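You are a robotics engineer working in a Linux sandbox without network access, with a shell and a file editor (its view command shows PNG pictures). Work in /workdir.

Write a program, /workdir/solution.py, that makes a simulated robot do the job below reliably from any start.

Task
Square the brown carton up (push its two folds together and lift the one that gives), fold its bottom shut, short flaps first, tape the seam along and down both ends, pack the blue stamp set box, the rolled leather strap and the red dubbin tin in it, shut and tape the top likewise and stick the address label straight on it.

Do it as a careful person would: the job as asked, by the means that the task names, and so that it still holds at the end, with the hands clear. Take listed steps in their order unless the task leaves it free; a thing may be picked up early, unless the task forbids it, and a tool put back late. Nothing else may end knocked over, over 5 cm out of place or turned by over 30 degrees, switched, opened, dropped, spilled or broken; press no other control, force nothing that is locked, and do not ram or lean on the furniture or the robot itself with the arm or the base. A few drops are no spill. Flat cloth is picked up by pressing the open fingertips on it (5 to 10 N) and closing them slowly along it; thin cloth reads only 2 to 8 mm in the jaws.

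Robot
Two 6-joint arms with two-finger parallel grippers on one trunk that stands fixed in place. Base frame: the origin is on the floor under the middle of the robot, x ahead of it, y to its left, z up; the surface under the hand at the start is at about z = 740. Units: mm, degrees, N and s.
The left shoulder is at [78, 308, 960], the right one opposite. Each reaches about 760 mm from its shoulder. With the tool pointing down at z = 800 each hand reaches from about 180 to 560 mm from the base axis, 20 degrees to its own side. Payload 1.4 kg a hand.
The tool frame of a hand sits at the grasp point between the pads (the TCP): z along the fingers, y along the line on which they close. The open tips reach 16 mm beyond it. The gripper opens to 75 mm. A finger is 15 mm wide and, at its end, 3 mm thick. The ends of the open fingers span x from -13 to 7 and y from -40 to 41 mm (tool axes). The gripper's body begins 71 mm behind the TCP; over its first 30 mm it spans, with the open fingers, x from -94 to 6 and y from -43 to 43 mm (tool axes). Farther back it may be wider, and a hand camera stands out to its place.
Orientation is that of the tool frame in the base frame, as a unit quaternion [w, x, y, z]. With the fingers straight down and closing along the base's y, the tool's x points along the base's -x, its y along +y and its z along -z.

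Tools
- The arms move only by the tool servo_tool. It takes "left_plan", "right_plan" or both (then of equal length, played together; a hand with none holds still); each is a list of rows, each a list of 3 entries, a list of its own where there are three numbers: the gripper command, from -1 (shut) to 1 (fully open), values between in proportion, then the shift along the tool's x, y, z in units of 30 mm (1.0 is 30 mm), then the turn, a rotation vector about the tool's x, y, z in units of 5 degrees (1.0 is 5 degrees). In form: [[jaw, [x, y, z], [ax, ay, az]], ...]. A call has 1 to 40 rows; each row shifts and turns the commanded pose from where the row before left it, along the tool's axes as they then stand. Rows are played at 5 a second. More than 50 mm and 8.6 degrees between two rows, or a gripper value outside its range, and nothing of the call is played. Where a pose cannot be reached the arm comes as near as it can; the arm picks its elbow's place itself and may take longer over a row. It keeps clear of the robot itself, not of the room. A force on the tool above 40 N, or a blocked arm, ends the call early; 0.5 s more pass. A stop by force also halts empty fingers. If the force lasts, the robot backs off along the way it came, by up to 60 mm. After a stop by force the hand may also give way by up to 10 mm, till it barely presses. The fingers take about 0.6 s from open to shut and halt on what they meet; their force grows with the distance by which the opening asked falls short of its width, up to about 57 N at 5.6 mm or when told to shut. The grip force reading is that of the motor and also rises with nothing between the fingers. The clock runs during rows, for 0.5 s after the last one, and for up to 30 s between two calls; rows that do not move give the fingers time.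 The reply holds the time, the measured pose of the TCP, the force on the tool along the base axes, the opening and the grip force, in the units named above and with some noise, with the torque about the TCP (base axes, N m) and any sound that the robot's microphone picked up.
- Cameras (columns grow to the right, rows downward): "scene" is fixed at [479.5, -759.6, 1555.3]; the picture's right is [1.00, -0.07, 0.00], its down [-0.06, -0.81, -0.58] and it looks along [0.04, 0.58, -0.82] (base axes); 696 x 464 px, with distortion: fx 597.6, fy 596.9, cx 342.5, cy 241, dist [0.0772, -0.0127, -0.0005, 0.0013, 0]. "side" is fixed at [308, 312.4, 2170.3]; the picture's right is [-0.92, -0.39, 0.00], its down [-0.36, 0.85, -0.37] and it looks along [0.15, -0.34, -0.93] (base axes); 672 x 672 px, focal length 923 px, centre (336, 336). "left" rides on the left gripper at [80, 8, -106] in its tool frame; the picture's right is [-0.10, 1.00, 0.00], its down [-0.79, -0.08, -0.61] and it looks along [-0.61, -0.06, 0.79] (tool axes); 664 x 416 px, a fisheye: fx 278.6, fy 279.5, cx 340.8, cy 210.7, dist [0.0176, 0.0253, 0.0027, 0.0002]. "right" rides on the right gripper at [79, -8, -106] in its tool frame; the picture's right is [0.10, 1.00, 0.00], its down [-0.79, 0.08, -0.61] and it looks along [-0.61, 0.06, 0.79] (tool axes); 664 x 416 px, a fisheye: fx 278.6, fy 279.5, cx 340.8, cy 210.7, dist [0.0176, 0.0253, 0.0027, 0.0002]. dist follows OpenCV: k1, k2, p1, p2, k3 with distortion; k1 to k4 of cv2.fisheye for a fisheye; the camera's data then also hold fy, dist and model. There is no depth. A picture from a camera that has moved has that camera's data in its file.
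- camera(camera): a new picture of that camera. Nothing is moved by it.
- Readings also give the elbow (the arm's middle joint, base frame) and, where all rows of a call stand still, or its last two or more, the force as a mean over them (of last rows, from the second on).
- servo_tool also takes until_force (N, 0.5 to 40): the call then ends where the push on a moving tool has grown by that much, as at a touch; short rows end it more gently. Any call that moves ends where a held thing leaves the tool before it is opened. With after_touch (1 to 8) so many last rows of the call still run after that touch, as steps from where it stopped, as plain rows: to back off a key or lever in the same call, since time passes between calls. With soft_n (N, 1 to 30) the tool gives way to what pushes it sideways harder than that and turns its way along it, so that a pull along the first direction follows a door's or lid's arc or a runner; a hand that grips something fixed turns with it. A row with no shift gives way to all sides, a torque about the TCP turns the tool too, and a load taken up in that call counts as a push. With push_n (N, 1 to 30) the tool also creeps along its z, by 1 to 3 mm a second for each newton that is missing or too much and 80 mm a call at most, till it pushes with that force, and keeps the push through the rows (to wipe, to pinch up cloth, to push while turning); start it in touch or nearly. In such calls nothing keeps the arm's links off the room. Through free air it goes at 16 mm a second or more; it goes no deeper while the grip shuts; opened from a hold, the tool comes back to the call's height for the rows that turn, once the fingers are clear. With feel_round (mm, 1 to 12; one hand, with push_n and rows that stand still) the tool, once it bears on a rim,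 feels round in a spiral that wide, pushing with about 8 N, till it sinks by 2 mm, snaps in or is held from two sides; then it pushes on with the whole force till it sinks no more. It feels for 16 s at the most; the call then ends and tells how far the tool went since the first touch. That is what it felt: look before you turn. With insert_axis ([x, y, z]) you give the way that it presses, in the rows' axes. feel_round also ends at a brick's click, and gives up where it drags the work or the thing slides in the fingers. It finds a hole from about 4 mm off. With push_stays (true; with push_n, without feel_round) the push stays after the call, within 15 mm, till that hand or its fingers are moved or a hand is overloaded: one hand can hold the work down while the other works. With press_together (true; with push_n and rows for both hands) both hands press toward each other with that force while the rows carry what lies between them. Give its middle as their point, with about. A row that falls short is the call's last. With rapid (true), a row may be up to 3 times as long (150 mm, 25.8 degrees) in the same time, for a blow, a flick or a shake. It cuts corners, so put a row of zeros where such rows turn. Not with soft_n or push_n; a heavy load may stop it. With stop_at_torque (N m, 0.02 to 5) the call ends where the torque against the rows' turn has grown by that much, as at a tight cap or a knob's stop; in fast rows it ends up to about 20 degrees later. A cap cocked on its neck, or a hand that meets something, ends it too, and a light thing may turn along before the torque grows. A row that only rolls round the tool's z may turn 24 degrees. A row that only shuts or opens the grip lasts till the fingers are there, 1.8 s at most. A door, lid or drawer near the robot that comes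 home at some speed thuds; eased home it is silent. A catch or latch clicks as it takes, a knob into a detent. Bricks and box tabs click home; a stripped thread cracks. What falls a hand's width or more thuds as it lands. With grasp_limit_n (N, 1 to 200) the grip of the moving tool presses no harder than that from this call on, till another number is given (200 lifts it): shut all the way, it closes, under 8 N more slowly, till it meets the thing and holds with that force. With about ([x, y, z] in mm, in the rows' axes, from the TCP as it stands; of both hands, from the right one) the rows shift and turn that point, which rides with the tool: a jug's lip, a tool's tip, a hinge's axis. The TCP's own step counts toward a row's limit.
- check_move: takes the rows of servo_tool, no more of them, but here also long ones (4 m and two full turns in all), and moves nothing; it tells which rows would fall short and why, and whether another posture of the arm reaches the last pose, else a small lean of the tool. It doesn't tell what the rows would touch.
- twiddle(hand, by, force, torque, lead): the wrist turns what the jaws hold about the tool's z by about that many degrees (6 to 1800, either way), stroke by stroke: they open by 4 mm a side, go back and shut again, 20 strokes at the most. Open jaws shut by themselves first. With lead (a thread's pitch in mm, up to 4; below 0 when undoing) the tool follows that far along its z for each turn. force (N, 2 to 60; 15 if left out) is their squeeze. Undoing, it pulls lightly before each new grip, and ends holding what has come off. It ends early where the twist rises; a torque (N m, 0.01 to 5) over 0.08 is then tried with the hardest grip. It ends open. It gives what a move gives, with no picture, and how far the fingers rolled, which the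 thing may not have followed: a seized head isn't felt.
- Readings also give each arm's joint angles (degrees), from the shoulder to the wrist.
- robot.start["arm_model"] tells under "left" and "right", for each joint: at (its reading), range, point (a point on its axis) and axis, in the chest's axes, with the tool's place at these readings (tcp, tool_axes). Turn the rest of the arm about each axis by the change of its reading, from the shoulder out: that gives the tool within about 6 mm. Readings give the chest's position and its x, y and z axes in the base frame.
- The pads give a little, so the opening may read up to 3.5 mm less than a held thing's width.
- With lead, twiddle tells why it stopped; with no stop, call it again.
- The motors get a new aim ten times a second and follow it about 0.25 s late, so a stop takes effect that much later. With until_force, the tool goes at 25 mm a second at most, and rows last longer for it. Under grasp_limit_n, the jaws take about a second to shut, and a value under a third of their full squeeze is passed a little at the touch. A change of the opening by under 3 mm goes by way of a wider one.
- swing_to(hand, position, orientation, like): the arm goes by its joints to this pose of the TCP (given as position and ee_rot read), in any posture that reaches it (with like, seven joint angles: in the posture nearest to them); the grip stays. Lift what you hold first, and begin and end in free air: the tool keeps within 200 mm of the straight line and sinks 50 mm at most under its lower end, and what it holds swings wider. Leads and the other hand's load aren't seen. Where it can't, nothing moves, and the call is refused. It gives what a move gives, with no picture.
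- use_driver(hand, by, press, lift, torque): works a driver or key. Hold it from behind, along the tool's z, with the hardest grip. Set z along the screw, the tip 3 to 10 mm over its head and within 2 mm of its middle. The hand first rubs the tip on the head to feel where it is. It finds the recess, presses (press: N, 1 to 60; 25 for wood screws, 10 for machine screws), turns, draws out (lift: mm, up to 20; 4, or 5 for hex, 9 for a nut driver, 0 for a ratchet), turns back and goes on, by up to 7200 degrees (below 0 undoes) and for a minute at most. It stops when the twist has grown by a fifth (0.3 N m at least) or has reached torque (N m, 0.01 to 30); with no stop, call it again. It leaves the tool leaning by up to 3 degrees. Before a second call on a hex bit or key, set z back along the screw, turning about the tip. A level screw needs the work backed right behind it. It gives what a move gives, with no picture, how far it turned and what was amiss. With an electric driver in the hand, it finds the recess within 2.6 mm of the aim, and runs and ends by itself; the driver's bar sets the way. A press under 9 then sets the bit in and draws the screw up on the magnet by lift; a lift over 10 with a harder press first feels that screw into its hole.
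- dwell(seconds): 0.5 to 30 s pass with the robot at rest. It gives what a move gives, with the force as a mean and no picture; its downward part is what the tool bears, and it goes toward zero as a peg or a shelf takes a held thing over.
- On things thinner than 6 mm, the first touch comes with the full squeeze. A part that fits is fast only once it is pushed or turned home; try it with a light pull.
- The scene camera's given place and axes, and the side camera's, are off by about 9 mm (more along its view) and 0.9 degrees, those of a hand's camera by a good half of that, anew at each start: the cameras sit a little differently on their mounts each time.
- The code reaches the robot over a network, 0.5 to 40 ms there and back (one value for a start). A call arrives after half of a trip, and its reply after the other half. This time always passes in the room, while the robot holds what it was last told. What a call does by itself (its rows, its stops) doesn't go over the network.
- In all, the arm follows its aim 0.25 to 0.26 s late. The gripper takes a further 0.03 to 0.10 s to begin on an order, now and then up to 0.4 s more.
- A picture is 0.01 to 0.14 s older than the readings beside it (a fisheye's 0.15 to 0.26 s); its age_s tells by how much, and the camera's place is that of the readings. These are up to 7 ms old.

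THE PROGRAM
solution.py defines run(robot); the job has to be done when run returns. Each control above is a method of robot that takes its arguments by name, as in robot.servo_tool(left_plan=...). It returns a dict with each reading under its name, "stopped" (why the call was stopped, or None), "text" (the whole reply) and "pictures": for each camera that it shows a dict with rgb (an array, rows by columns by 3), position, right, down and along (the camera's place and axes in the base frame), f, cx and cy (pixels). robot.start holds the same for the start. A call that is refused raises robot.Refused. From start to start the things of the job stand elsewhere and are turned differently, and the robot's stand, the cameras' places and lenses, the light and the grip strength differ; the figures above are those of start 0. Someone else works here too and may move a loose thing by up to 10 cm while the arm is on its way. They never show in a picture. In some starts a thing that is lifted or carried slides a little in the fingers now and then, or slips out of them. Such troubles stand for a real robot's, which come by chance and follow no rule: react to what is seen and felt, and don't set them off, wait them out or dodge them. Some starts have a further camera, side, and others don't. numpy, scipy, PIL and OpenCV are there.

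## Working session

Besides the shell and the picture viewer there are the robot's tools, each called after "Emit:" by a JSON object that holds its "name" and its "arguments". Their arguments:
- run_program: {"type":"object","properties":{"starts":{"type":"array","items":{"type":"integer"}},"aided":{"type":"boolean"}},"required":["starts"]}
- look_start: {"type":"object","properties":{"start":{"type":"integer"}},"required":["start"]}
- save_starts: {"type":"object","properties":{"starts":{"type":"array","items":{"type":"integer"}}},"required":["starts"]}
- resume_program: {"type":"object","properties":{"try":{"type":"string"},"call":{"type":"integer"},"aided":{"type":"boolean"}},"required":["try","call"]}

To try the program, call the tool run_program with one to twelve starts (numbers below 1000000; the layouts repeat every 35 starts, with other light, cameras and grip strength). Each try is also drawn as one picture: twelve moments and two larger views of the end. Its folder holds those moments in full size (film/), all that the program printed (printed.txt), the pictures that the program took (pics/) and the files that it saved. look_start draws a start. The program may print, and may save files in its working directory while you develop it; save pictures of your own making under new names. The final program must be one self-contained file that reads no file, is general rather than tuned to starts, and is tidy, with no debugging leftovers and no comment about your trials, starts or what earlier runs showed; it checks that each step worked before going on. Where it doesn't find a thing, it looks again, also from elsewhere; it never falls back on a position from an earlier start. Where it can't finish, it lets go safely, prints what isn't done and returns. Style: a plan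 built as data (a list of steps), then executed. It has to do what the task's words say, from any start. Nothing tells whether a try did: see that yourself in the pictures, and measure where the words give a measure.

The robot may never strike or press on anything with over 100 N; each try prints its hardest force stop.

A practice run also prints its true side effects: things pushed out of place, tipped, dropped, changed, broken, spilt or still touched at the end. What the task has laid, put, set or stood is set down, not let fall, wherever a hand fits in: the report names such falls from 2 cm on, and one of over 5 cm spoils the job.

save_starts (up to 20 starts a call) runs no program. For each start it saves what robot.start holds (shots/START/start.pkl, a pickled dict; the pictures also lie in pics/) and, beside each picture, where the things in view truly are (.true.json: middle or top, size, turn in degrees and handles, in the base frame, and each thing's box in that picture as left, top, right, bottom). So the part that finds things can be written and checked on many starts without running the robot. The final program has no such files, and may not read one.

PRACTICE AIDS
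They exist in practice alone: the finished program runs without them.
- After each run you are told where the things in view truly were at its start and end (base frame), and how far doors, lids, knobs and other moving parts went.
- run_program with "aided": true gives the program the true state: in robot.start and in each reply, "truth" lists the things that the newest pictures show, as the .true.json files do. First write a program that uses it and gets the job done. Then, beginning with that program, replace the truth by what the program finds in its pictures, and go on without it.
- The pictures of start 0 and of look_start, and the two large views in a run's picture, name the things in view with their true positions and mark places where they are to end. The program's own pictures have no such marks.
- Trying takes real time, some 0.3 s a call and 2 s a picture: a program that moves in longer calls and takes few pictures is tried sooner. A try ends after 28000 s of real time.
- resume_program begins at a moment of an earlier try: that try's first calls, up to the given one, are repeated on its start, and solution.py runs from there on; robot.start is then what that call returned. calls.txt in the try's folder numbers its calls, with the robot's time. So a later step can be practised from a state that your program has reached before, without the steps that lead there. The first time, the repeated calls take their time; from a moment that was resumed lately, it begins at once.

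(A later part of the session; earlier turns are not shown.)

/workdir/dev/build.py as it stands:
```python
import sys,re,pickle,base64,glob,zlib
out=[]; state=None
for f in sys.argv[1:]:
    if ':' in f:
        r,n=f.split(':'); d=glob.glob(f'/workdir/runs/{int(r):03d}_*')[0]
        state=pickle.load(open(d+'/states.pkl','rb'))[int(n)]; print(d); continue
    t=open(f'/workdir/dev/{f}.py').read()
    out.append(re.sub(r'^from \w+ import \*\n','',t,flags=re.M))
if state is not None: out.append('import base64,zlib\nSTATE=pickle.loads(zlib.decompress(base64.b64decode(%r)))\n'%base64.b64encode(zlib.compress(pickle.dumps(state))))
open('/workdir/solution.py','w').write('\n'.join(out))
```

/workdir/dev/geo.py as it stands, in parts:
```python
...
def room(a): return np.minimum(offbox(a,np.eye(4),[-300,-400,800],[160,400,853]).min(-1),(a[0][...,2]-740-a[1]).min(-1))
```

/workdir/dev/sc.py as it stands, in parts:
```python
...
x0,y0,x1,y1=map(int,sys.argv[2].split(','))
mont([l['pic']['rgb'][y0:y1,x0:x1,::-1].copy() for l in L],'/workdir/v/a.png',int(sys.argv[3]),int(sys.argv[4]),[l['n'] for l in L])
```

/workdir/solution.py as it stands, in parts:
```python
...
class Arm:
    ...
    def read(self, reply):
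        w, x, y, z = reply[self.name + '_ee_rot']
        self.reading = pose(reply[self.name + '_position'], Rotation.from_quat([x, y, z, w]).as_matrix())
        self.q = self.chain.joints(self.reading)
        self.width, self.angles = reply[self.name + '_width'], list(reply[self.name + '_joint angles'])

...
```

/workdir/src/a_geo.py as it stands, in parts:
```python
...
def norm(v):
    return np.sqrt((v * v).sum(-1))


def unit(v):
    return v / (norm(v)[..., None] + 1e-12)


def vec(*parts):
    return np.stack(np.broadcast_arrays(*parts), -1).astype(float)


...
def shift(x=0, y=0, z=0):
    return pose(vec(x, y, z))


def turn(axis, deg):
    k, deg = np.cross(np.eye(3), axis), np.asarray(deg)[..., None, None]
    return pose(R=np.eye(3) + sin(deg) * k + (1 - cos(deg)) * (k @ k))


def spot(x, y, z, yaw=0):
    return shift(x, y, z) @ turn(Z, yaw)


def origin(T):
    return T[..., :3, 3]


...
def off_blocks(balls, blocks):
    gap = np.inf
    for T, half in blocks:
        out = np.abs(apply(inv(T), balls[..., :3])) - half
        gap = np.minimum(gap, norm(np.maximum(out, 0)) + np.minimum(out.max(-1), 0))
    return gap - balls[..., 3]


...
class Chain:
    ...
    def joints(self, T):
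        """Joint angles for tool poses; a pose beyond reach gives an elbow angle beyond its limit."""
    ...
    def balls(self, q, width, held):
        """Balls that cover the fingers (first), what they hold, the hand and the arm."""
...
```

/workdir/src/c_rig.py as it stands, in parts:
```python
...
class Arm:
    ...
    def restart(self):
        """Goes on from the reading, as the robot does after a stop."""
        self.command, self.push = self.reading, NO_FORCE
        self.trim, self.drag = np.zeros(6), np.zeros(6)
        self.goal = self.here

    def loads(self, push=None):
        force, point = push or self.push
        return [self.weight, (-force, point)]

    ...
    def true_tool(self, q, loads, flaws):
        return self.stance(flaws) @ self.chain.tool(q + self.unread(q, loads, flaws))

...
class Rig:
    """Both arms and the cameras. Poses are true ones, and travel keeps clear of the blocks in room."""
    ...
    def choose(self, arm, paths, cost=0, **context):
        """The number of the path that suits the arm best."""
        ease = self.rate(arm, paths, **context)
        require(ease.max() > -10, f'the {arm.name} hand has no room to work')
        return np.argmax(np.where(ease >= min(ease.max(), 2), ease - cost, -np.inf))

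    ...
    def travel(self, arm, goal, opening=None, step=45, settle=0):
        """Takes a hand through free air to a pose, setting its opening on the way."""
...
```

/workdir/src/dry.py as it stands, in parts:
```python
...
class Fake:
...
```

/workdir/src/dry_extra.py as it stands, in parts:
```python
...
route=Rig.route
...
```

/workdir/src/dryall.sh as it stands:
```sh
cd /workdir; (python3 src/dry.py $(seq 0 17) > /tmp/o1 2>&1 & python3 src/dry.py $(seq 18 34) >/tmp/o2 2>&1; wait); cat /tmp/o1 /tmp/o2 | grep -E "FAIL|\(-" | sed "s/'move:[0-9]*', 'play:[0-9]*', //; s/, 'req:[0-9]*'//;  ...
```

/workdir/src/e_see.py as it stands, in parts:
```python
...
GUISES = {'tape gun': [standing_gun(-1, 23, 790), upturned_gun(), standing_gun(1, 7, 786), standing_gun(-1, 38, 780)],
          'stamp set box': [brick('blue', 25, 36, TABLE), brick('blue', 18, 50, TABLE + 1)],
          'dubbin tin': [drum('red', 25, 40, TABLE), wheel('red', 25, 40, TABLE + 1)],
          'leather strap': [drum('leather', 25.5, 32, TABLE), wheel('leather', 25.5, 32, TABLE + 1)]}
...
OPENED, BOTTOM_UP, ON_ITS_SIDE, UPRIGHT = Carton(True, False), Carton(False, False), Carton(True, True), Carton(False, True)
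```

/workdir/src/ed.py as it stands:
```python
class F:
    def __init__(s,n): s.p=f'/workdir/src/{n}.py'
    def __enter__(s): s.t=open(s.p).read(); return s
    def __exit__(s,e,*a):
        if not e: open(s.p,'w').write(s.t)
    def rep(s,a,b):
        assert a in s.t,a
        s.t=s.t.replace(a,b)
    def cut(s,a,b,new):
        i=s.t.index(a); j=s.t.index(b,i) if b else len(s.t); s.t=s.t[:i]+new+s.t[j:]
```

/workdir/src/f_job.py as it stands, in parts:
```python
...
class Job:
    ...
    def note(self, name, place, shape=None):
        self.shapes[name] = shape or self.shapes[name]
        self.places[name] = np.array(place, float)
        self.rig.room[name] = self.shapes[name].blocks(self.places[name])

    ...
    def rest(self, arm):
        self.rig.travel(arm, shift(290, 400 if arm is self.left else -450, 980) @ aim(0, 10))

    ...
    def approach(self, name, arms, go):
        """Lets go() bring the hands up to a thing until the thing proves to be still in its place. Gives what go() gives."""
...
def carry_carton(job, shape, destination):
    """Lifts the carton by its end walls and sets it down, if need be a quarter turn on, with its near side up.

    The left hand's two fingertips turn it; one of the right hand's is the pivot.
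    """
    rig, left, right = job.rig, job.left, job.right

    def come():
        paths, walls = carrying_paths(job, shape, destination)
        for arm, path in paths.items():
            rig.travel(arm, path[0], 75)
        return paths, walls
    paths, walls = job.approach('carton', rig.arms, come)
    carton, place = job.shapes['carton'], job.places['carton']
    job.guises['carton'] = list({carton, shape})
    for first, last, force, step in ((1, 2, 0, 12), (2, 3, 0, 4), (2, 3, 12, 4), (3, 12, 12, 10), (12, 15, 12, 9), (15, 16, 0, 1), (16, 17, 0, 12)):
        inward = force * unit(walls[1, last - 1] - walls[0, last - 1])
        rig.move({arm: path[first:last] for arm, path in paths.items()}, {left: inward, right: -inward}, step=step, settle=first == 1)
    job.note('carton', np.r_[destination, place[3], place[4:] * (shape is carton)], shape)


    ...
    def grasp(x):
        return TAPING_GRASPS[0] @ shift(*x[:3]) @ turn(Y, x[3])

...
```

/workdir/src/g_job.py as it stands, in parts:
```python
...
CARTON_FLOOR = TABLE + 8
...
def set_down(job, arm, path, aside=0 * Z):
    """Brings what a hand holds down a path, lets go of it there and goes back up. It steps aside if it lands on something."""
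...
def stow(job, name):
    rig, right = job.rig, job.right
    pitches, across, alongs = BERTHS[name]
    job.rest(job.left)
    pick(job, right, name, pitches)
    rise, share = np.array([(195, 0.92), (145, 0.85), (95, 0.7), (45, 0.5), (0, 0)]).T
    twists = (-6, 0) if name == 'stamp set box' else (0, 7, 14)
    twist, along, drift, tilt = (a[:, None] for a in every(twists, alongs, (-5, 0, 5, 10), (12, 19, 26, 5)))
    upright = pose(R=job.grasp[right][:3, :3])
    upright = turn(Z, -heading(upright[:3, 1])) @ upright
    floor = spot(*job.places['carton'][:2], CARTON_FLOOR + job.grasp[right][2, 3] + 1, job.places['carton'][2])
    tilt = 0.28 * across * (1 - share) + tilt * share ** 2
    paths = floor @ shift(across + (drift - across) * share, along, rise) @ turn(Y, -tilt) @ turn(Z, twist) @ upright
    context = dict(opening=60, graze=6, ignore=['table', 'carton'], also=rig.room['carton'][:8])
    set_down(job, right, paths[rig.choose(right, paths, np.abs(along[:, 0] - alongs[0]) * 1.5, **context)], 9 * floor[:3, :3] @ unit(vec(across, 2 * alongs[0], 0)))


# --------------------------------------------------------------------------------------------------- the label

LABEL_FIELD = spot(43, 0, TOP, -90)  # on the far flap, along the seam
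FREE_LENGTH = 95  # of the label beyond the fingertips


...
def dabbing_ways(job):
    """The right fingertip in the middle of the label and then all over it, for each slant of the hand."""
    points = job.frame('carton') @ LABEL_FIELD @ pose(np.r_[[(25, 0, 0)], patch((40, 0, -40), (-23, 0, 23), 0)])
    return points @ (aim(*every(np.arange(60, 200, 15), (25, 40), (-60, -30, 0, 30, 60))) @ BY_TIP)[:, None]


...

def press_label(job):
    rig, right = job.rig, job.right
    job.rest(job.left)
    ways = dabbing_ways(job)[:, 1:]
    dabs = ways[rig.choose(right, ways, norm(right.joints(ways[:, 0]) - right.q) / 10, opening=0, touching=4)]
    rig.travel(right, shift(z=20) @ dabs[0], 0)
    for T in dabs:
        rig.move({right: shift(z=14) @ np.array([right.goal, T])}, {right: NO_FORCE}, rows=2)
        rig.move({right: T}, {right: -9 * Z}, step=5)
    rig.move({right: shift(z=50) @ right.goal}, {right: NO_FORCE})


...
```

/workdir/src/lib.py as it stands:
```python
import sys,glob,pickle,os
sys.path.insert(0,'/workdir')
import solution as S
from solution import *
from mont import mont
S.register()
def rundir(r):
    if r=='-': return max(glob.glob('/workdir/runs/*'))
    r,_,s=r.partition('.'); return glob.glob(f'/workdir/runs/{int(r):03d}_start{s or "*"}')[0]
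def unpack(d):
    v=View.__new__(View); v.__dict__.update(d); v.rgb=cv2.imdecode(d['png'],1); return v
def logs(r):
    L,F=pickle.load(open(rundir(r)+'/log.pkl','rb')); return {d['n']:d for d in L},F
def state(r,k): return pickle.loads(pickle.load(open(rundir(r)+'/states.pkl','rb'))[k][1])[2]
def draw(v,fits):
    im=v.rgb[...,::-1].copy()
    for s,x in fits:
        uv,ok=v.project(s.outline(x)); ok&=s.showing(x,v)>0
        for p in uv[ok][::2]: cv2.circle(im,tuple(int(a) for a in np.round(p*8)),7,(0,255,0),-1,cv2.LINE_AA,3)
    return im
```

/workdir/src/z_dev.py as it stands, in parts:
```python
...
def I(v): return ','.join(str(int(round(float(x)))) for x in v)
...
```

```bash
cd /workdir; python3 src/build.py retry=1 trace=1-19; sh src/dryall.sh 12
```

```text
2 ok 685 s cpu 19 1:ease(-2, r, opening_paths)
10 ok 747 s cpu 30 1:ease(-4, l, opening_paths) 1:room(-3, l, 1237)
11 ok 687 s cpu 26 11:room(-7, l, 1584)
17 ok 649 s cpu 16 11:room(-4, l, 1584)
19 ok 686 s cpu 19 1:room(-5, l, 1237) 8:ease(-3, r, stow)
21 ok 686 s cpu 24 8:ease(-3, r, stow)
23 ok 735 s cpu 22 1:room(-5, l, 1229)
28 ok 666 s cpu 22 11:room(-14, l, 1539)
32 ok 657 s cpu 17 1:room(-6, l, 1237)
35
```

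```bash
cd /workdir; python3 src/build.py final; wc solution.py; awk 'length>140' solution.py | wc -l; python3 - <<'EOF'
import ast,re
t=open('/workdir/solution.py').read(); m=ast.parse(t)
names=set()
for n in ast.walk(m):
    if isinstance(n,(ast.FunctionDef,ast.ClassDef)): names.add(n.name)
    if isinstance(n,ast.Name) and isinstance(n.ctx,ast.Store): names.add(n.id)
    if isinstance(n,ast.Attribute) and isinstance(n.ctx,ast.Store): names.add(n.attr)
print('unused',[n for n in names if len(re.findall(r'\b'+n+r'\b',t))<2])
for f in ast.walk(m):
    if isinstance(f,ast.FunctionDef):
        st={n.id for n in ast.walk(f) if isinstance(n,ast.Name) and isinstance(n.ctx,ast.Store)}|{a.arg for a in f.args.args}
        ld={n.id for n in ast.walk(f) if isinstance(n,ast.Name) and isinstance(n.ctx,ast.Load)}
        if st-ld-{'_','self'}: print(f.name,st-ld-{'_','self'})
EOF
grep -n "print(\|open(\|truth\|pickle" solution.py; awk 'length>140{print NR": "$0}' solution.py | cut -c1-90; cat src/d_cal.py | grep -v '^$' | grep -n '#\|"""' | cut -c1-160
```

```text
  2040  13800 104811 solution.py
2
unused ['run']
showing {'view', 'x'}
come {'slant', 'box'}
2017:        print(f'Could not {what}: {trouble}.')
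2040:    print(f"Not done: {'; '.join(undone)}." if undone else 'The carton is packed, taped and labelled.')
1308:     for first, last, force, step in ((1, 2, 0, 12), (2, 3, 0, 4), (2, 3, 12, 4), (3,
1875:     set_down(job, right, paths[rig.choose(right, paths, np.abs(along[:, 0] - alongs[
2:# ------------------------------------------------------------------------------------------------ calibration
3:# The grain of the table is seen from many places, and the flaws of arms and cameras are fitted to make it agree.
7:    """The picture laid on the table's plane and band-passed, and where it shows wood."""
22:    """For patches of one grain picture: their place, their place in the other, and how well each way is fixed."""
41:    """How a point on the table moves when its ray is shifted."""
46:    """How the end of a ray moves with a degree of turn about each axis."""
49:    """Matches as rays of camera A, and the weights that turn camera B's unit rays into misfits."""
53:    """The misfits of tied rays, and how they change with nudges of the two cameras."""
62:    """Fits the flaws of both arms and of the fixed cameras, and tells how many matches bear out each arm's."""
```

```bash
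cd /workdir/src; cat > _e.py <<'EOF'
from ed import *
with F('f_job') as f:
    f.rep("""    for first, last, force, step in ((1, 2, 0, 12), (2, 3, 0, 4), (2, 3, 12, 4), (3, 12, 12, 10), (12, 15, 12, 9), (15, 16, 0, 1), (16, 17, 0, 12)):
""","""    legs = (1, 2, 0, 12), (2, 3, 0, 4), (2, 3, 12, 4), (3, 12, 12, 10), (12, 15, 12, 9), (15, 16, 0, 1), (16, 17, 0, 12)
    for first, last, force, step in legs:
""")
with F('g_job') as f:
    f.rep("""    set_down(job, right, paths[rig.choose(right, paths, np.abs(along[:, 0] - alongs[0]) * 1.5, **context)], 9 * floor""",
"""    path = paths[rig.choose(right, paths, np.abs(along[:, 0] - alongs[0]) * 1.5, **context)]
    set_down(job, right, path, 9 * floor""")
EOF
python3 _e.py; cd ..; python3 src/build.py final
```

```text
(no output)
```

Emit:
{"name": "run_program", "arguments": {"starts": [1028,1029,1031,1032]}}

```text
start 1028: the program ran to its end; ended at 927 s after 673 calls; force stops 0; side effects: none; picture: runs/105_start1028/film.png
truly, at the start (base frame, mm): brown carton middle [475.0, -114.0, 742.0], turned -82.0 degrees; blue stamp set box middle [465.0, 117.0, 762.0], turned -96.0 degrees; brown carton inside top [431.0, -121.0, 828.0], turned -82.0 degrees; rolled leather strap middle [383.0, 170.0, 760.0], turned -96.0 degrees; red dubbin tin middle [373.0, 84.0, 764.0], turned -96.0 degrees; address label middle [596.0, 82.0, 815.0], turned -93.0 degrees; brown carton left bottom flap middle [381.0, -92.0, 749.0], turned to 0.0 degrees (shut 90.0, open 0.0); brown carton front bottom flap middle [382.0, -128.0, 742.0], turned to 0.0 degrees (shut 90.0, open 0.0); brown carton back bottom flap middle [406.0, -296.0, 752.0], turned to 0.0 degrees (shut 90.0, open 0.0); brown carton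 left wall middle [470.0, -80.0, 749.0], turned to 2.0 degrees (shut 90.0, open 0.0); brown carton right bottom flap middle [414.0, -330.0, 745.0], turned to -0.0 degrees (shut 90.0, open 0.0); brown carton back wall middle [499.0, -283.0, 752.0], turned to 178.0 degrees (shut 90.0, open 0.0); brown carton right wall middle [504.0, -318.0, 745.0], turned to 2.0 degrees (shut 90.0, open 0.0); brown carton left top flap middle [559.0, -67.0, 749.0], turned to 0.0 degrees (shut 90.0, open 0.0); brown carton front top flap middle [568.0, -101.0, 742.0], turned to 0.0 degrees (shut 90.0, open 0.0); prize tray middle [420.0, 122.0, 746.0], turned -96.0 degrees
truly, at the end (base frame, mm): brown carton middle [528.0, -174.0, 792.0], turned -64.0 degrees; address label middle [488.0, -190.0, 845.0], turned -155.0 degrees; brown carton back top flap middle [411.0, -232.0, 843.0], turned to 89.9 degrees (shut 90.0, open 0.0); brown carton back wall middle [372.0, -251.0, 792.0], turned to 90.7 degrees (shut 90.0, open 0.0); brown carton right top flap middle [484.0, -284.0, 839.0], turned to 90.0 degrees (shut 90.0, open 0.0); brown carton right wall middle [503.0, -323.0, 792.0], turned to 89.3 degrees (shut 90.0, open 0.0); red tape gun middle [522.0, -494.0, 769.0], turned -10.0 degrees; brown carton front top flap middle [489.0, -193.0, 843.0], turned to 90.3 degrees (shut 90.0, open 0.0); brown carton left top flap middle [417.0, -141.0, 839.0], turned to 90.0 degrees (shut 90.0, open 0.0); prize tray middle [420.0, 122.0, 746.0], turned -96.0 degrees; brown carton left bottom flap middle [417.0, -141.0, 745.0], turned to 89.7 degrees (shut 90.0, open 0.0); brown carton left wall middle [398.0, -103.0, 792.0], turned to 89.3 degrees (shut 90.0, open 0.0)
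truly, parts that move: brown carton left bottom flap turns from 90 (shut) to 0 (open) degrees: 0 at the start, 0 to 93.1 on the way, 89.7 at the end; brown carton front bottom flap turns from 90 (shut) to 0 (open) degrees: 0 at the start, 0 to 90.3 on the way, 90 at the end; brown carton back bottom flap turns from 90 (shut) to 0 (open) degrees: 0 at the start, 0 to 90.3 on the way, 90 at the end; brown carton left wall turns from 90 (shut) to 0 (open) degrees: 2 at the start, 2 to 135 on the way, 89.3 at the end; brown carton right bottom flap turns from 90 (shut) to 0 (open) degrees: -0 at the start, -0 to 102.5 on the way, 89.7 at the end; brown carton back wall turns from 90 (shut) to 0 (open) degrees: 178 at the start, 45 to 178 on the way, 90.7 at the end; brown carton right wall turns from 90 (shut) to 0 (open) degrees: 2 at the start, 2 to 94.4 on the way, 89.3 at the end; brown carton left top flap turns from 90 (shut) to 0 (open) degrees: 0 at the start, 0 to 92.7 on the way, 90 at the end
The carton is packed, taped and labelled.

start 1029: the program ran to its end; ended at 890 s after 650 calls; force stops 0; side effects: none; picture: runs/105_start1029/film.png
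truly, at the start (base frame, mm): brown carton middle [385.0, -134.0, 742.0], turned -92.0 degrees; blue stamp set box middle [376.0, 107.0, 762.0], turned -89.0 degrees; brown carton inside top [341.0, -133.0, 828.0], turned -92.0 degrees; rolled leather strap middle [287.0, 149.0, 760.0], turned -89.0 degrees; red dubbin tin middle [288.0, 63.0, 764.0], turned -89.0 degrees; address label middle [532.0, 84.0, 815.0], turned -89.0 degrees; brown carton back wall middle [379.0, -304.0, 752.0], turned to 178.0 degrees (shut 90.0, open 0.0); brown carton back bottom flap middle [285.0, -301.0, 752.0], turned to 0.0 degrees (shut 90.0, open 0.0); brown carton front bottom flap middle [292.0, -131.0, 742.0], turned to 0.0 degrees (shut 90.0, open 0.0); brown carton left bottom flap middle [297.0, -96.0, 749.0], turned to 0.0 degrees (shut 90.0, open 0.0); brown carton left wall middle [387.0, -99.0, 749.0], turned to 2.0 degrees (shut 90.0, open 0.0); brown carton right bottom flap middle [287.0, -336.0, 745.0], turned to -0.0 degrees (shut 90.0, open 0.0); brown carton right wall middle [377.0, -340.0, 745.0], turned to 2.0 degrees (shut 90.0, open 0.0); brown carton back top flap middle [472.0, -308.0, 752.0], turned to 0.0 degrees (shut 90.0, open 0.0); brown carton front top flap middle [479.0, -138.0, 742.0], turned to 0.0 degrees (shut 90.0, open 0.0); brown carton left top flap middle [477.0, -103.0, 749.0], turned to 0.0 degrees (shut 90.0, open 0.0)
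truly, at the end (base frame, mm): brown carton middle [522.0, -171.0, 792.0], turned -64.0 degrees; address label middle [483.0, -190.0, 845.0], turned -154.0 degrees; red tape gun middle [375.0, -515.0, 769.0], turned -3.0 degrees; brown carton back top flap middle [406.0, -230.0, 843.0], turned to 90.0 degrees (shut 90.0, open 0.0); brown carton back wall middle [367.0, -249.0, 792.0], turned to 90.6 degrees (shut 90.0, open 0.0); brown carton right top flap middle [479.0, -281.0, 839.0], turned to 90.0 degrees (shut 90.0, open 0.0); brown carton right wall middle [498.0, -319.0, 792.0], turned to 89.4 degrees (shut 90.0, open 0.0); brown carton front top flap middle [483.0, -190.0, 843.0], turned to 90.3 degrees (shut 90.0, open 0.0); brown carton left top flap middle [410.0, -140.0, 839.0], turned to 90.0 degrees (shut 90.0, open 0.0); prize tray middle [330.0, 106.0, 746.0], turned -89.0 degrees; brown carton left wall middle [390.0, -101.0, 792.0], turned to 89.4 degrees (shut 90.0, open 0.0)
truly, parts that move: brown carton back wall turns from 90 (shut) to 0 (open) degrees: 178 at the start, 45 to 178 on the way, 90.6 at the end; brown carton back bottom flap turns from 90 (shut) to 0 (open) degrees: 0 at the start, 0 to 90.3 on the way, 90 at the end; brown carton front bottom flap turns from 90 (shut) to 0 (open) degrees: 0 at the start, 0 to 90.3 on the way, 90 at the end; brown carton left bottom flap turns from 90 (shut) to 0 (open) degrees: 0 at the start, 0 to 93.1 on the way, 89.7 at the end; brown carton left wall turns from 90 (shut) to 0 (open) degrees: 2 at the start, 2 to 135 on the way, 89.4 at the end; brown carton right bottom flap turns from 90 (shut) to 0 (open) degrees: -0 at the start, -0 to 102.6 on the way, 89.7 at the end; brown carton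 right wall turns from 90 (shut) to 0 (open) degrees: 2 at the start, 2 to 135 on the way, 89.4 at the end; brown carton back top flap turns from 90 (shut) to 0 (open) degrees: 0 at the start, -2.4 to 90.3 on the way, 90 at the end
The carton is packed, taped and labelled.

start 1031: the program ran to its end; ended at 926 s after 658 calls; force stops 0; side effects: prize carton back top is still touched; picture: runs/105_start1031/film.png
truly, at the start (base frame, mm): brown carton middle [518.0, -211.0, 742.0], turned -86.0 degrees; blue stamp set box middle [528.0, 68.0, 762.0], turned -91.0 degrees; brown carton inside top [474.0, -215.0, 828.0], turned -86.0 degrees; rolled leather strap middle [440.0, 112.0, 760.0], turned -91.0 degrees; red dubbin tin middle [439.0, 26.0, 764.0], turned -91.0 degrees; address label middle [686.0, 65.0, 815.0], turned -69.0 degrees; brown carton left bottom flap middle [426.0, -183.0, 749.0], turned to 0.0 degrees (shut 90.0, open 0.0); brown carton front bottom flap middle [425.0, -218.0, 742.0], turned to 0.0 degrees (shut 90.0, open 0.0); brown carton left wall middle [516.0, -176.0, 749.0], turned to 2.0 degrees (shut 90.0, open 0.0); brown carton back bottom flap middle [438.0, -388.0, 752.0], turned to 0.0 degrees (shut 90.0, open 0.0); brown carton right bottom flap middle [444.0, -423.0, 745.0], turned to -0.0 degrees (shut 90.0, open 0.0); brown carton back wall middle [531.0, -381.0, 752.0], turned to 178.0 degrees (shut 90.0, open 0.0); brown carton left top flap middle [605.0, -170.0, 749.0], turned to 0.0 degrees (shut 90.0, open 0.0); prize tray middle [482.0, 69.0, 746.0], turned -91.0 degrees; brown carton front top flap middle [612.0, -204.0, 742.0], turned to 0.0 degrees (shut 90.0, open 0.0); brown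 carton right wall middle [534.0, -416.0, 745.0], turned to 2.0 degrees (shut 90.0, open 0.0)
truly, at the end (base frame, mm): brown carton middle [379.0, -321.0, 807.0], turned -81.0 degrees; blue stamp set box middle [495.0, -260.0, 758.0], turned -67.0 degrees; brown carton inside top [313.0, -335.0, 737.0], turned -81.0 degrees; rolled leather strap middle [452.0, -335.0, 756.0], turned 152.0 degrees; red dubbin tin middle [415.0, -266.0, 760.0], turned -99.0 degrees; address label middle [686.0, 65.0, 815.0], turned -69.0 degrees; brown carton right top flap middle [290.0, -466.0, 871.0], turned to -11.0 degrees (shut 90.0, open 0.0); brown carton front top flap middle [339.0, -322.0, 892.0], turned to 12.6 degrees (shut 90.0, open 0.0); brown carton right wall middle [318.0, -459.0, 786.0], turned to 87.7 degrees (shut 90.0, open 0.0); brown carton back top flap middle [188.0, -356.0, 840.0], turned to 0.7 degrees (shut 90.0, open 0.0); brown carton right bottom flap middle [325.0, -417.0, 739.0], turned to 89.7 degrees (shut 90.0, open 0.0); brown carton back wall middle [218.0, -356.0, 752.0], turned to 92.3 degrees (shut 90.0, open 0.0); brown carton left top flap middle [250.0, -219.0, 857.0], turned to 1.1 degrees (shut 90.0, open 0.0); brown carton front bottom flap middle [355.0, -328.0, 745.0], turned to 88.9 degrees (shut 90.0, open 0.0); brown carton back bottom flap middle [275.0, -349.0, 716.0], turned to 88.0 degrees (shut 90.0, open 0.0); brown carton left wall middle [279.0, -219.0, 772.0], turned to 87.7 degrees (shut 90.0, open 0.0)
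truly, parts that move: brown carton left bottom flap turns from 90 (shut) to 0 (open) degrees: 0 at the start, 0 to 94.5 on the way, 89.7 at the end; brown carton front bottom flap turns from 90 (shut) to 0 (open) degrees: 0 at the start, 0 to 90.3 on the way, 88.9 at the end; brown carton left wall turns from 90 (shut) to 0 (open) degrees: 2 at the start, 2 to 135 on the way, 87.7 at the end; brown carton back bottom flap turns from 90 (shut) to 0 (open) degrees: 0 at the start, 0 to 90.3 on the way, 88 at the end; brown carton right bottom flap turns from 90 (shut) to 0 (open) degrees: -0 at the start, -0 to 104.7 on the way, 89.7 at the end; brown carton back wall turns from 90 (shut) to 0 (open) degrees: 178 at the start, 45 to 178 on the way, 92.3 at the end; brown carton left top flap turns from 90 (shut) to 0 (open) degrees: 0 at the start, 0 to 1.8 on the way, 1.1 at the end; brown carton front top flap turns from 90 (shut) to 0 (open) degrees: 0 at the start, -1 to 28.1 on the way, 12.6 at the end
Could not fold the top shut: the carton is nowhere to be seen.
Could not fold the top shut: the carton is nowhere to be seen.
Could not fold the top shut: the carton is nowhere to be seen.
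Could not fold the top shut: the carton is nowhere to be seen.
Could not fold the top shut: the carton is nowhere to be seen.
Could not put the tape gun back: the move was stopped: stopped in row 10 (right hand): the arm was blocked (upper arm on something outside); the commanded pose is now the measured one.
Not done: fold the top shut; tape the top; push the carton within easy reach; peel the label off; lay the label on the top; press the label down; see that the label sits straight.

start 1032: the program ran to its end; ended at 839 s after 601 calls; force stops 0; side effects: none; picture: runs/105_start1032/film.png
truly, at the start (base frame, mm): brown carton middle [433.0, -236.0, 742.0], turned -89.0 degrees; blue stamp set box middle [411.0, 14.0, 762.0], turned -84.0 degrees; brown carton inside top [388.0, -237.0, 828.0], turned -89.0 degrees; rolled leather strap middle [319.0, 48.0, 760.0], turned -84.0 degrees; red dubbin tin middle [327.0, -37.0, 764.0], turned -84.0 degrees; address label middle [552.0, 23.0, 815.0], turned -88.0 degrees; brown carton back bottom flap middle [343.0, -408.0, 752.0], turned to 0.0 degrees (shut 90.0, open 0.0); brown carton front bottom flap middle [339.0, -238.0, 742.0], turned to 0.0 degrees (shut 90.0, open 0.0); brown carton left bottom flap middle [342.0, -203.0, 749.0], turned to 0.0 degrees (shut 90.0, open 0.0); brown carton right bottom flap middle [348.0, -443.0, 745.0], turned to -0.0 degrees (shut 90.0, open 0.0); brown carton back wall middle [437.0, -406.0, 752.0], turned to 178.0 degrees (shut 90.0, open 0.0); brown carton left wall middle [432.0, -201.0, 749.0], turned to 2.0 degrees (shut 90.0, open 0.0); brown carton right wall middle [438.0, -441.0, 745.0], turned to 2.0 degrees (shut 90.0, open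 0.0); brown carton back top flap middle [531.0, -403.0, 752.0], turned to 0.0 degrees (shut 90.0, open 0.0); brown carton front top flap middle [526.0, -233.0, 742.0], turned to 0.0 degrees (shut 90.0, open 0.0); brown carton left top flap middle [522.0, -198.0, 749.0], turned to 0.0 degrees (shut 90.0, open 0.0)
truly, at the end (base frame, mm): brown carton middle [531.0, -191.0, 792.0], turned -62.0 degrees; address label middle [492.0, -211.0, 845.0], turned -152.0 degrees; brown carton back top flap middle [416.0, -253.0, 843.0], turned to 90.0 degrees (shut 90.0, open 0.0); brown carton back wall middle [378.0, -274.0, 792.0], turned to 90.6 degrees (shut 90.0, open 0.0); brown carton right top flap middle [491.0, -302.0, 839.0], turned to 90.0 degrees (shut 90.0, open 0.0); brown carton right wall middle [512.0, -340.0, 792.0], turned to 89.4 degrees (shut 90.0, open 0.0); brown carton front top flap middle [492.0, -211.0, 843.0], turned to 90.3 degrees (shut 90.0, open 0.0); brown carton left top flap middle [417.0, -163.0, 839.0], turned to 90.0 degrees (shut 90.0, open 0.0); red tape gun middle [491.0, -615.0, 769.0], turned 23.0 degrees; brown carton left wall middle [397.0, -125.0, 792.0], turned to 89.4 degrees (shut 90.0, open 0.0)
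truly, parts that move: brown carton back bottom flap turns from 90 (shut) to 0 (open) degrees: 0 at the start, 0 to 90.3 on the way, 90 at the end; brown carton front bottom flap turns from 90 (shut) to 0 (open) degrees: 0 at the start, 0 to 90.3 on the way, 90 at the end; brown carton left bottom flap turns from 90 (shut) to 0 (open) degrees: 0 at the start, 0 to 92.6 on the way, 89.7 at the end; brown carton right bottom flap turns from 90 (shut) to 0 (open) degrees: -0 at the start, -0 to 101.4 on the way, 89.7 at the end; brown carton back wall turns from 90 (shut) to 0 (open) degrees: 178 at the start, 45 to 178 on the way, 90.6 at the end; brown carton left wall turns from 90 (shut) to 0 (open) degrees: 2 at the start, 2 to 135 on the way, 89.4 at the end; brown carton right wall turns from 90 (shut) to 0 (open) degrees: 2 at the start, 2 to 135 on the way, 89.4 at the end; brown carton back top flap turns from 90 (shut) to 0 (open) degrees: 0 at the start, -2.5 to 90.3 on the way, 90 at the end
The carton is packed, taped and labelled.
```

```bash
cd /workdir; tail -n 8 runs/105_*/printed.txt | cut -c1-170; ls runs/105_start1028 runs/105_start1028/film; ls runs/105_start1028/pics | tail -5
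```

```text
==> runs/105_start1028/printed.txt <==
The carton is packed, taped and labelled.

==> runs/105_start1029/printed.txt <==
The carton is packed, taped and labelled.

==> runs/105_start1031/printed.txt <==
Could not fold the top shut: the carton is nowhere to be seen.
Could not fold the top shut: the carton is nowhere to be seen.
Could not fold the top shut: the carton is nowhere to be seen.
Could not fold the top shut: the carton is nowhere to be seen.
Could not fold the top shut: the carton is nowhere to be seen.
Could not put the tape gun back: the move was stopped: stopped in row 10 (right hand): the arm was blocked (upper arm on something outside); the commanded pose is now the
Not done: fold the top shut; tape the top; push the carton within easy reach; peel the label off; lay the label on the top; press the label down; see that the label sits 

==> runs/105_start1032/printed.txt <==
The carton is packed, taped and labelled.
runs/105_start1028:
calls.txt
film
film.png
pics
printed.txt
solution.py

runs/105_start1028/film:
00_0s.png
01_93s.png
02_163s.png
03_267s.png
04_410s.png
05_479s.png
06_551s.png
07_645s.png
08_783s.png
09_826s.png
10_903s.png
11_927s.png
707_right.png
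708_scene.json
708_scene.png
709_side.json
709_side.png
```

View /workdir/runs/105_start1031/film.png

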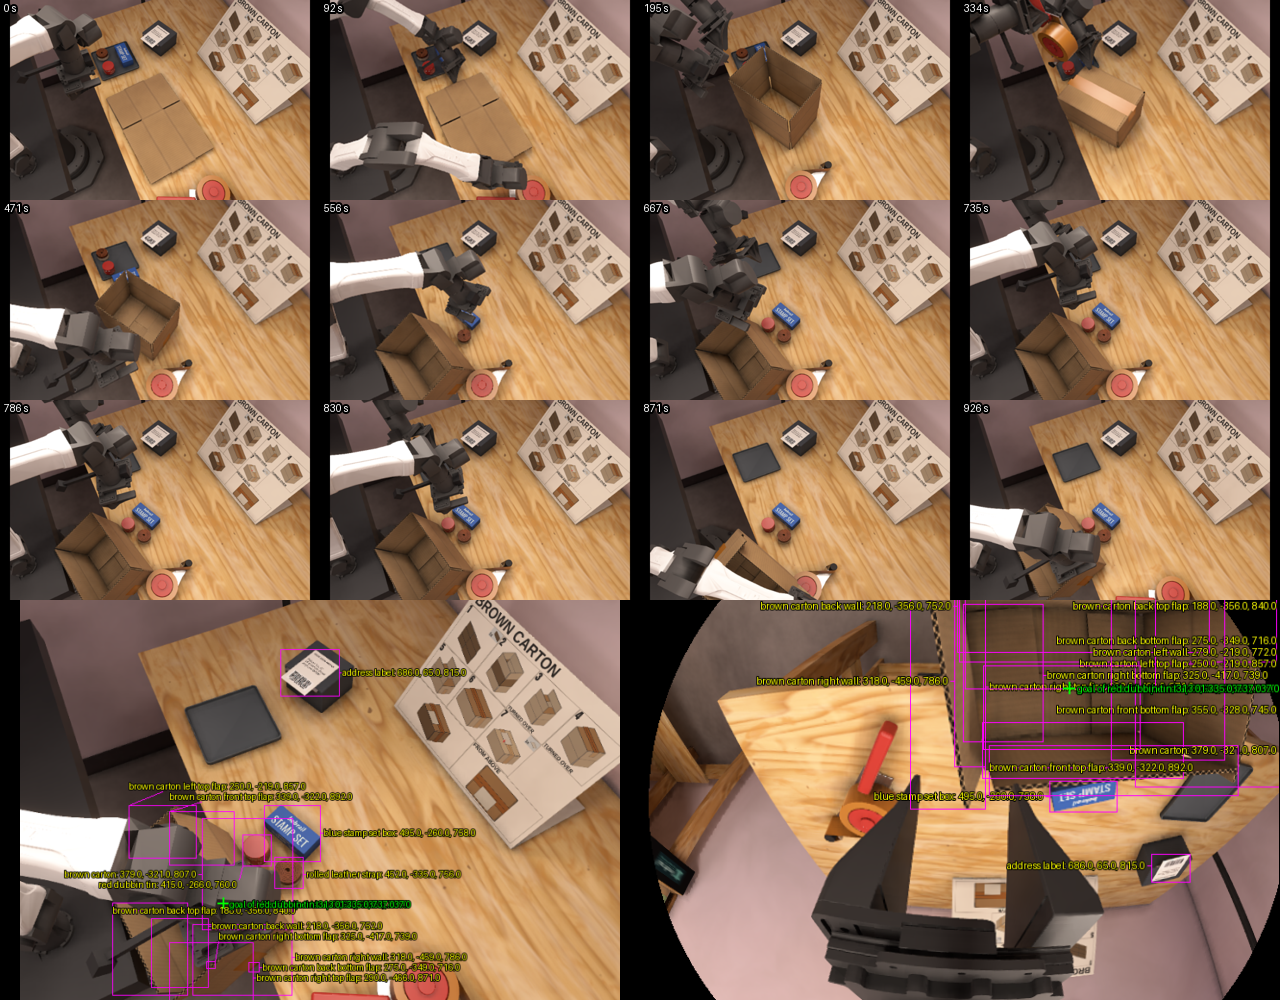

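```bash
cd /workdir; cat > src/pics.py <<'EOF'
# pics.py RUN.START cols w cams t0 t1 : program's own pictures between two times
import sys,glob,json,cv2,numpy as np
r,_,s=sys.argv[1].partition('.'); d=glob.glob(f'/workdir/runs/{int(r):03d}_start{s}')[0]
cols,w=int(sys.argv[2]),int(sys.argv[3]); cams=sys.argv[4].split(','); t0,t1=map(float,sys.argv[5:7])
calls=[l.split() for l in open(d+'/calls.txt') if l.strip()]; times=[(int(c[0]),float(c[1])) for c in calls if c[3].startswith('camera')]
files=sorted(glob.glob(d+'/pics/*.png'),key=lambda f:int(f.split('/')[-1].split('_')[0]))[-len(times):]
ims=[]
for f,(n,t) in zip(files,times):
    if t0<=t<=t1 and f.split('_')[-1][:-4] in cams:
        im=cv2.resize(cv2.imread(f),(w,w*2//3),interpolation=cv2.INTER_AREA); cv2.putText(im,f'{n} {t:.0f}s',(2,14),0,.5,(0,255,255),2); ims.append(im)
ims=ims[:24]; ims+=[0*ims[0]]*(-len(ims)%cols)
cv2.imwrite('/workdir/v/a.png',np.vstack([np.hstack(ims[i:i+cols]) for i in range(0,len(ims),cols)])); print(len(files),len(times),len(ims))
EOF
python3 src/pics.py 105.1031 4 330 scene,right 440 520
```

```text
215 215 8
```

View /workdir/v/a.png

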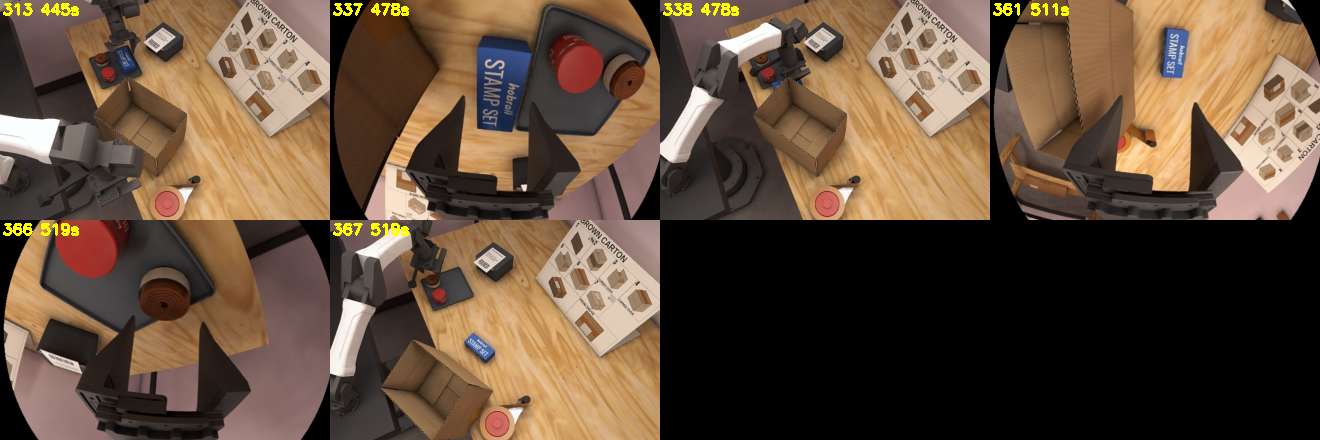

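```bash
cd /workdir; sed -n 335,361p runs/105_start1031/calls.txt | awk '{printf "%s:%s:%s ", $1,$2,substr($4,1,2)}'; python3 src/build.py retry=1 trace=1-19 last=8
```

```text
335:476.5:se 336:477.5:dw 337:477.5:ca 338:477.5:ca 339:477.6:ca 340:478.8:se 341:479.5:se 342:481.2:se 343:482.0:se 344:488.7:se 345:490.6:se 346:494.8:se 347:495.5:se 348:498.4:se 349:499.3:se 350:500.0:se 351:500.7:se 352:501.5:se 353:502.2:se 354:502.9:se 355:503.7:se 356:504.4:se 357:505.9:se 358:508.9:se 359:509.9:se 360:510.9:dw 361:510.9:ca 
```

Emit:
{"name": "run_program", "arguments": {"starts": [1031], "aided": true}}

```text
start 1031: the program ran to its end; ended at 520 s after 369 calls; force stops 0; side effects: prize carton back top is still touched; picture: runs/106_start1031/film.png
truly, at the start (base frame, mm): brown carton middle [518.0, -211.0, 742.0], turned -86.0 degrees; blue stamp set box middle [528.0, 68.0, 762.0], turned -91.0 degrees; brown carton inside top [474.0, -215.0, 828.0], turned -86.0 degrees; rolled leather strap middle [440.0, 112.0, 760.0], turned -91.0 degrees; red dubbin tin middle [439.0, 26.0, 764.0], turned -91.0 degrees; address label middle [686.0, 65.0, 815.0], turned -69.0 degrees; brown carton left bottom flap middle [426.0, -183.0, 749.0], turned to 0.0 degrees (shut 90.0, open 0.0); brown carton front bottom flap middle [425.0, -218.0, 742.0], turned to 0.0 degrees (shut 90.0, open 0.0); brown carton left wall middle [516.0, -176.0, 749.0], turned to 2.0 degrees (shut 90.0, open 0.0); brown carton back bottom flap middle [438.0, -388.0, 752.0], turned to 0.0 degrees (shut 90.0, open 0.0); brown carton right bottom flap middle [444.0, -423.0, 745.0], turned to -0.0 degrees (shut 90.0, open 0.0); brown carton back wall middle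 [531.0, -381.0, 752.0], turned to 178.0 degrees (shut 90.0, open 0.0); brown carton left top flap middle [605.0, -170.0, 749.0], turned to 0.0 degrees (shut 90.0, open 0.0); prize tray middle [482.0, 69.0, 746.0], turned -91.0 degrees; brown carton front top flap middle [612.0, -204.0, 742.0], turned to 0.0 degrees (shut 90.0, open 0.0); brown carton right wall middle [534.0, -416.0, 745.0], turned to 2.0 degrees (shut 90.0, open 0.0)
truly, at the end (base frame, mm): brown carton middle [396.0, -308.0, 814.0], turned -64.0 degrees; blue stamp set box middle [505.0, -258.0, 758.0], turned -69.0 degrees; brown carton inside top [340.0, -348.0, 745.0], turned -64.0 degrees; rolled leather strap middle [439.0, 101.0, 760.0], turned -92.0 degrees; red dubbin tin middle [437.0, 16.0, 764.0], turned -91.0 degrees; address label middle [686.0, 65.0, 815.0], turned -69.0 degrees; brown carton front top flap middle [362.0, -309.0, 902.0], turned to 1.1 degrees (shut 90.0, open 0.0); brown carton right top flap middle [345.0, -458.0, 891.0], turned to 1.4 degrees (shut 90.0, open 0.0); brown carton front bottom flap middle [378.0, -328.0, 753.0], turned to 90.0 degrees (shut 90.0, open 0.0); brown carton left top flap middle [241.0, -243.0, 851.0], turned to 0.1 degrees (shut 90.0, open 0.0); brown carton right wall middle [378.0, -459.0, 808.0], turned to 87.7 degrees (shut 90.0, open 0.0); brown carton right bottom flap middle [375.0, -422.0, 756.0], turned to 89.7 degrees (shut 90.0, open 0.0); brown carton left wall middle [273.0, -243.0, 767.0], turned to 87.7 degrees (shut 90.0, open 0.0); brown carton back top flap middle [222.0, -394.0, 848.0], turned to 0.9 degrees (shut 90.0, open 0.0); brown carton left bottom flap middle [309.0, -281.0, 731.0], turned to 89.7 degrees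 (shut 90.0, open 0.0); brown carton back bottom flap middle [309.0, -374.0, 727.0], turned to 90.0 degrees (shut 90.0, open 0.0)
truly, parts that move: brown carton left bottom flap turns from 90 (shut) to 0 (open) degrees: 0 at the start, 0 to 95.9 on the way, 89.7 at the end; brown carton front bottom flap turns from 90 (shut) to 0 (open) degrees: 0 at the start, 0 to 90.3 on the way, 90 at the end; brown carton left wall turns from 90 (shut) to 0 (open) degrees: 2 at the start, 2 to 135 on the way, 87.7 at the end; brown carton back bottom flap turns from 90 (shut) to 0 (open) degrees: 0 at the start, 0 to 90.3 on the way, 90 at the end; brown carton right bottom flap turns from 90 (shut) to 0 (open) degrees: -0 at the start, -0 to 101.5 on the way, 89.7 at the end; brown carton back wall turns from 90 (shut) to 0 (open) degrees: 178 at the start, 45 to 178 on the way, 92.3 at the end; brown carton left top flap turns from 90 (shut) to 0 (open) degrees: 0 at the start, 0 to 0.1 on the way, 0.1 at the end; brown carton front top flap turns from 90 (shut) to 0 (open) degrees: 0 at the start, -0.9 to 6.6 on the way, 1.1 at the end
```

```bash
cd /workdir; sed -n '/DONE 6/,$p' runs/106_start1031/out.txt | grep -v "carry_car\|feel_down" | cut -c1-150
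```

```text
DONE 6 lay the carton on its side call 283 t=402
  see 290 carton 465,-272,8,-2,1,0,-2,1 ev 66  | 468,-271,915 y-82 t180 lw=87
  see 297 carton 465,-272,8,-3,2,0,-2,0 ev 61  | 468,-271,915 y-82 t180 lw=87
  see 314 carton 468,-273,28,-3,1,0,0,2 ev 32 54  | 547,-232,792 y-62 t90 lw=87
DONE 7 stand the carton upright call 315 t=442
  see 322 stamp set box 524,75,-1 ev 50,95 
    325 pick l e-1,-1,0,0,0,-1 F-4,1,1 w70/0 
    326 pick l e-1,-1,-1,-1,0,-1 F-4,0,0 w50/17 
    327 pick l e-2,-1,-2,-1,0,-1 F0,-1,-4 w50/18 
    330 set_down l e-1,2,1,1,0,0 F0,0,-1 w50/17 
    338 set_down l e3,0,1,0,-1,1 F-2,2,0 w61/0 
    339 set_down l e1,0,2,-1,-1,0 F0,1,-2 w61/0 
  see 346 stamp set box 474,-49,89 ev 40,93 50,94 0,78 
    349 pick r e1,3,2,1,-1,0 F0,0,2 w70/0 
    351 pick r e3,3,-1,1,0,0 F-4,-1,2 w53/16 
    352 pick r e-1,0,-3,0,0,0 F0,0,-4 w50/17 
    355 set_down r e-5,0,-5,0,1,0 F-2,0,-1 w50/20 
    364 set_down r e-2,-3,3,0,1,0 F0,0,0 w61/0 
    365 set_down r e0,2,0,0,0,0 F-1,0,-1 w61/0 
  spy packed 368 149 149
DONE 8 pack the stamp set box call 369 t=520
```

```bash
cd /workdir; cat > /tmp/t.py <<'EOF'
import sys; sys.argv=['x']; sys.path.insert(0,'/workdir/src')
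exec(open('/workdir/src/dry.py').read().split("for st in [int")[0])
job=state('106.1031',8); r=Fake(16); rig=job.rig; rig.robot=r; rig.worst={}
for a in rig.arms: r.T[a.name]=a.reading; a.restart()
job.shapes['carton']=UPRIGHT
job.note('stamp set box',(474,-49,89),GUISES['stamp set box'][0]); job.lay={}
V=True
def route3(s,arm,goal,opening):
    q=route(s,arm,goal,opening)
    if arm.held.size:
        B=arm.balls(q,opening); g=np.array([off_blocks(B,[b]) for b in s.room['carton']])
        for k in list(range(0,len(q),len(q)//16))+[-1]:
            p,b=np.unravel_index(g[:,k].argmin(),g[:,k].shape); print(k,I(origin(arm.true_tool(q[k],arm.loads(),arm.flaws))),'q',I(q[k]),'gap',round(g[:,k].min()),'panel',p,'ball',b-B.shape[1],I(B[k,b]))
    return q
Rig.route=route3
stow(job,'stamp set box')
EOF
python3 /tmp/t.py; sed -n 351,357p runs/106_start1031/calls.txt | tr '\n' ' '
```

```text
    choose come right 5 of 6 ease 11
    choose come right 5 of 6 ease 11
    choose stow right 0 of 96 ease 3
0 474,-48,855 q 31,56,-41,66,-6,32 gap 22 panel 5 ball -34 474,-85,915,15
7 478,-44,873 q 30,53,-39,64,-3,32 gap 22 panel 5 ball -34 476,-85,930,15
14 480,-40,892 q 29,50,-38,63,1,33 gap 26 panel 4 ball -34 477,-85,946,15
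21 482,-36,913 q 28,47,-36,61,5,34 gap 34 panel 4 ball -34 477,-86,962,15
28 483,-34,933 q 27,44,-34,59,8,34 gap 42 panel 4 ball -38 482,-73,955,13
35 483,-32,955 q 26,41,-32,58,12,35 gap 53 panel 4 ball -38 482,-72,973,13
42 482,-31,977 q 25,38,-31,56,15,36 gap 66 panel 4 ball -38 481,-72,992,13
49 481,-30,999 q 24,35,-29,54,19,36 gap 80 panel 4 ball -40 486,-58,994,10
56 486,-58,996 q 21,33,-27,55,16,40 gap 59 panel 4 ball -42 487,-75,975,6
63 490,-86,993 q 18,32,-25,56,13,43 gap 40 panel 4 ball -42 488,-104,973,6
70 492,-114,989 q 16,30,-22,57,11,47 gap 29 panel 4 ball -28 490,-119,977,18
77 492,-142,986 q 13,29,-20,58,8,51 gap 26 panel 4 ball -29 522,-169,973,18
84 491,-170,983 q 10,27,-18,59,5,54 gap 22 panel 4 ball -29 516,-201,969,18
91 487,-198,980 q 8,26,-15,60,3,58 gap 26 panel 4 ball -26 523,-219,972,18
98 482,-225,977 q 5,24,-13,61,0,61 gap 32 panel 4 ball -26 514,-251,969,18
105 474,-252,974 q 2,23,-11,62,-3,65 gap 48 panel 4 ball -26 503,-281,966,18
-1 467,-274,971 q 0,22,-9,63,-5,68 gap 59 panel 4 ball -24 463,-232,965,18
351 495.9 s servo_tool 352 497.6 s servo_tool 353 502.2 s servo_tool 354 502.9 s servo_tool 355 506.0 s servo_tool 356 506.8 s servo_tool 357 507.5 s servo_tool 
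```

```bash
cd /workdir/src; cat > _e.py <<'EOF'
from ed import *
with F('g_job') as f:
    f.cut("    floor = spot(*job.places['carton'][:2], CARTON_FLOOR","\n\n# ------",'''    tilt = 0.28 * across * (1 - share) + tilt * share ** 2
    ways = shift(across + (drift - across) * share, along, rise) @ turn(Y, -tilt) @ turn(Z, twist) @ upright

    def come():
        floor = spot(*job.places['carton'][:2], CARTON_FLOOR + job.grasp[right][2, 3] + 1, job.places['carton'][2])
        context = dict(opening=60, graze=6, ignore=['table', 'carton'], also=rig.room['carton'][:8])
        path = floor @ ways[rig.choose(right, floor @ ways, np.abs(along[:, 0] - alongs[0]) * 1.5, **context)]
        rig.travel(right, path[0], step=30)
        return path, 9 * floor[:3, :3] @ unit(vec(across, 2 * alongs[0], 0))
    set_down(job, right, *job.approach('carton', [right], come))
''')
    f.cut("def press_label(job):","    for T in dabs:",'''def press_label(job):
    rig, right = job.rig, job.right

    def come():
        ways = dabbing_ways(job)[:, 1:]
        dabs = ways[rig.choose(right, ways, norm(right.joints(ways[:, 0]) - right.q) / 10, opening=0, touching=4)]
        rig.travel(right, shift(z=20) @ dabs[0], 0)
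        return dabs
    job.rest(job.left)
''')
    f.rep("    for T in dabs:","    for T in job.approach('carton', [right], come):")
EOF
python3 _e.py; cd ..; python3 src/build.py retry=1 trace=8-8 from=106.1031:8 last=10 film=scene
```

```text
resume 106_start1031 315
```

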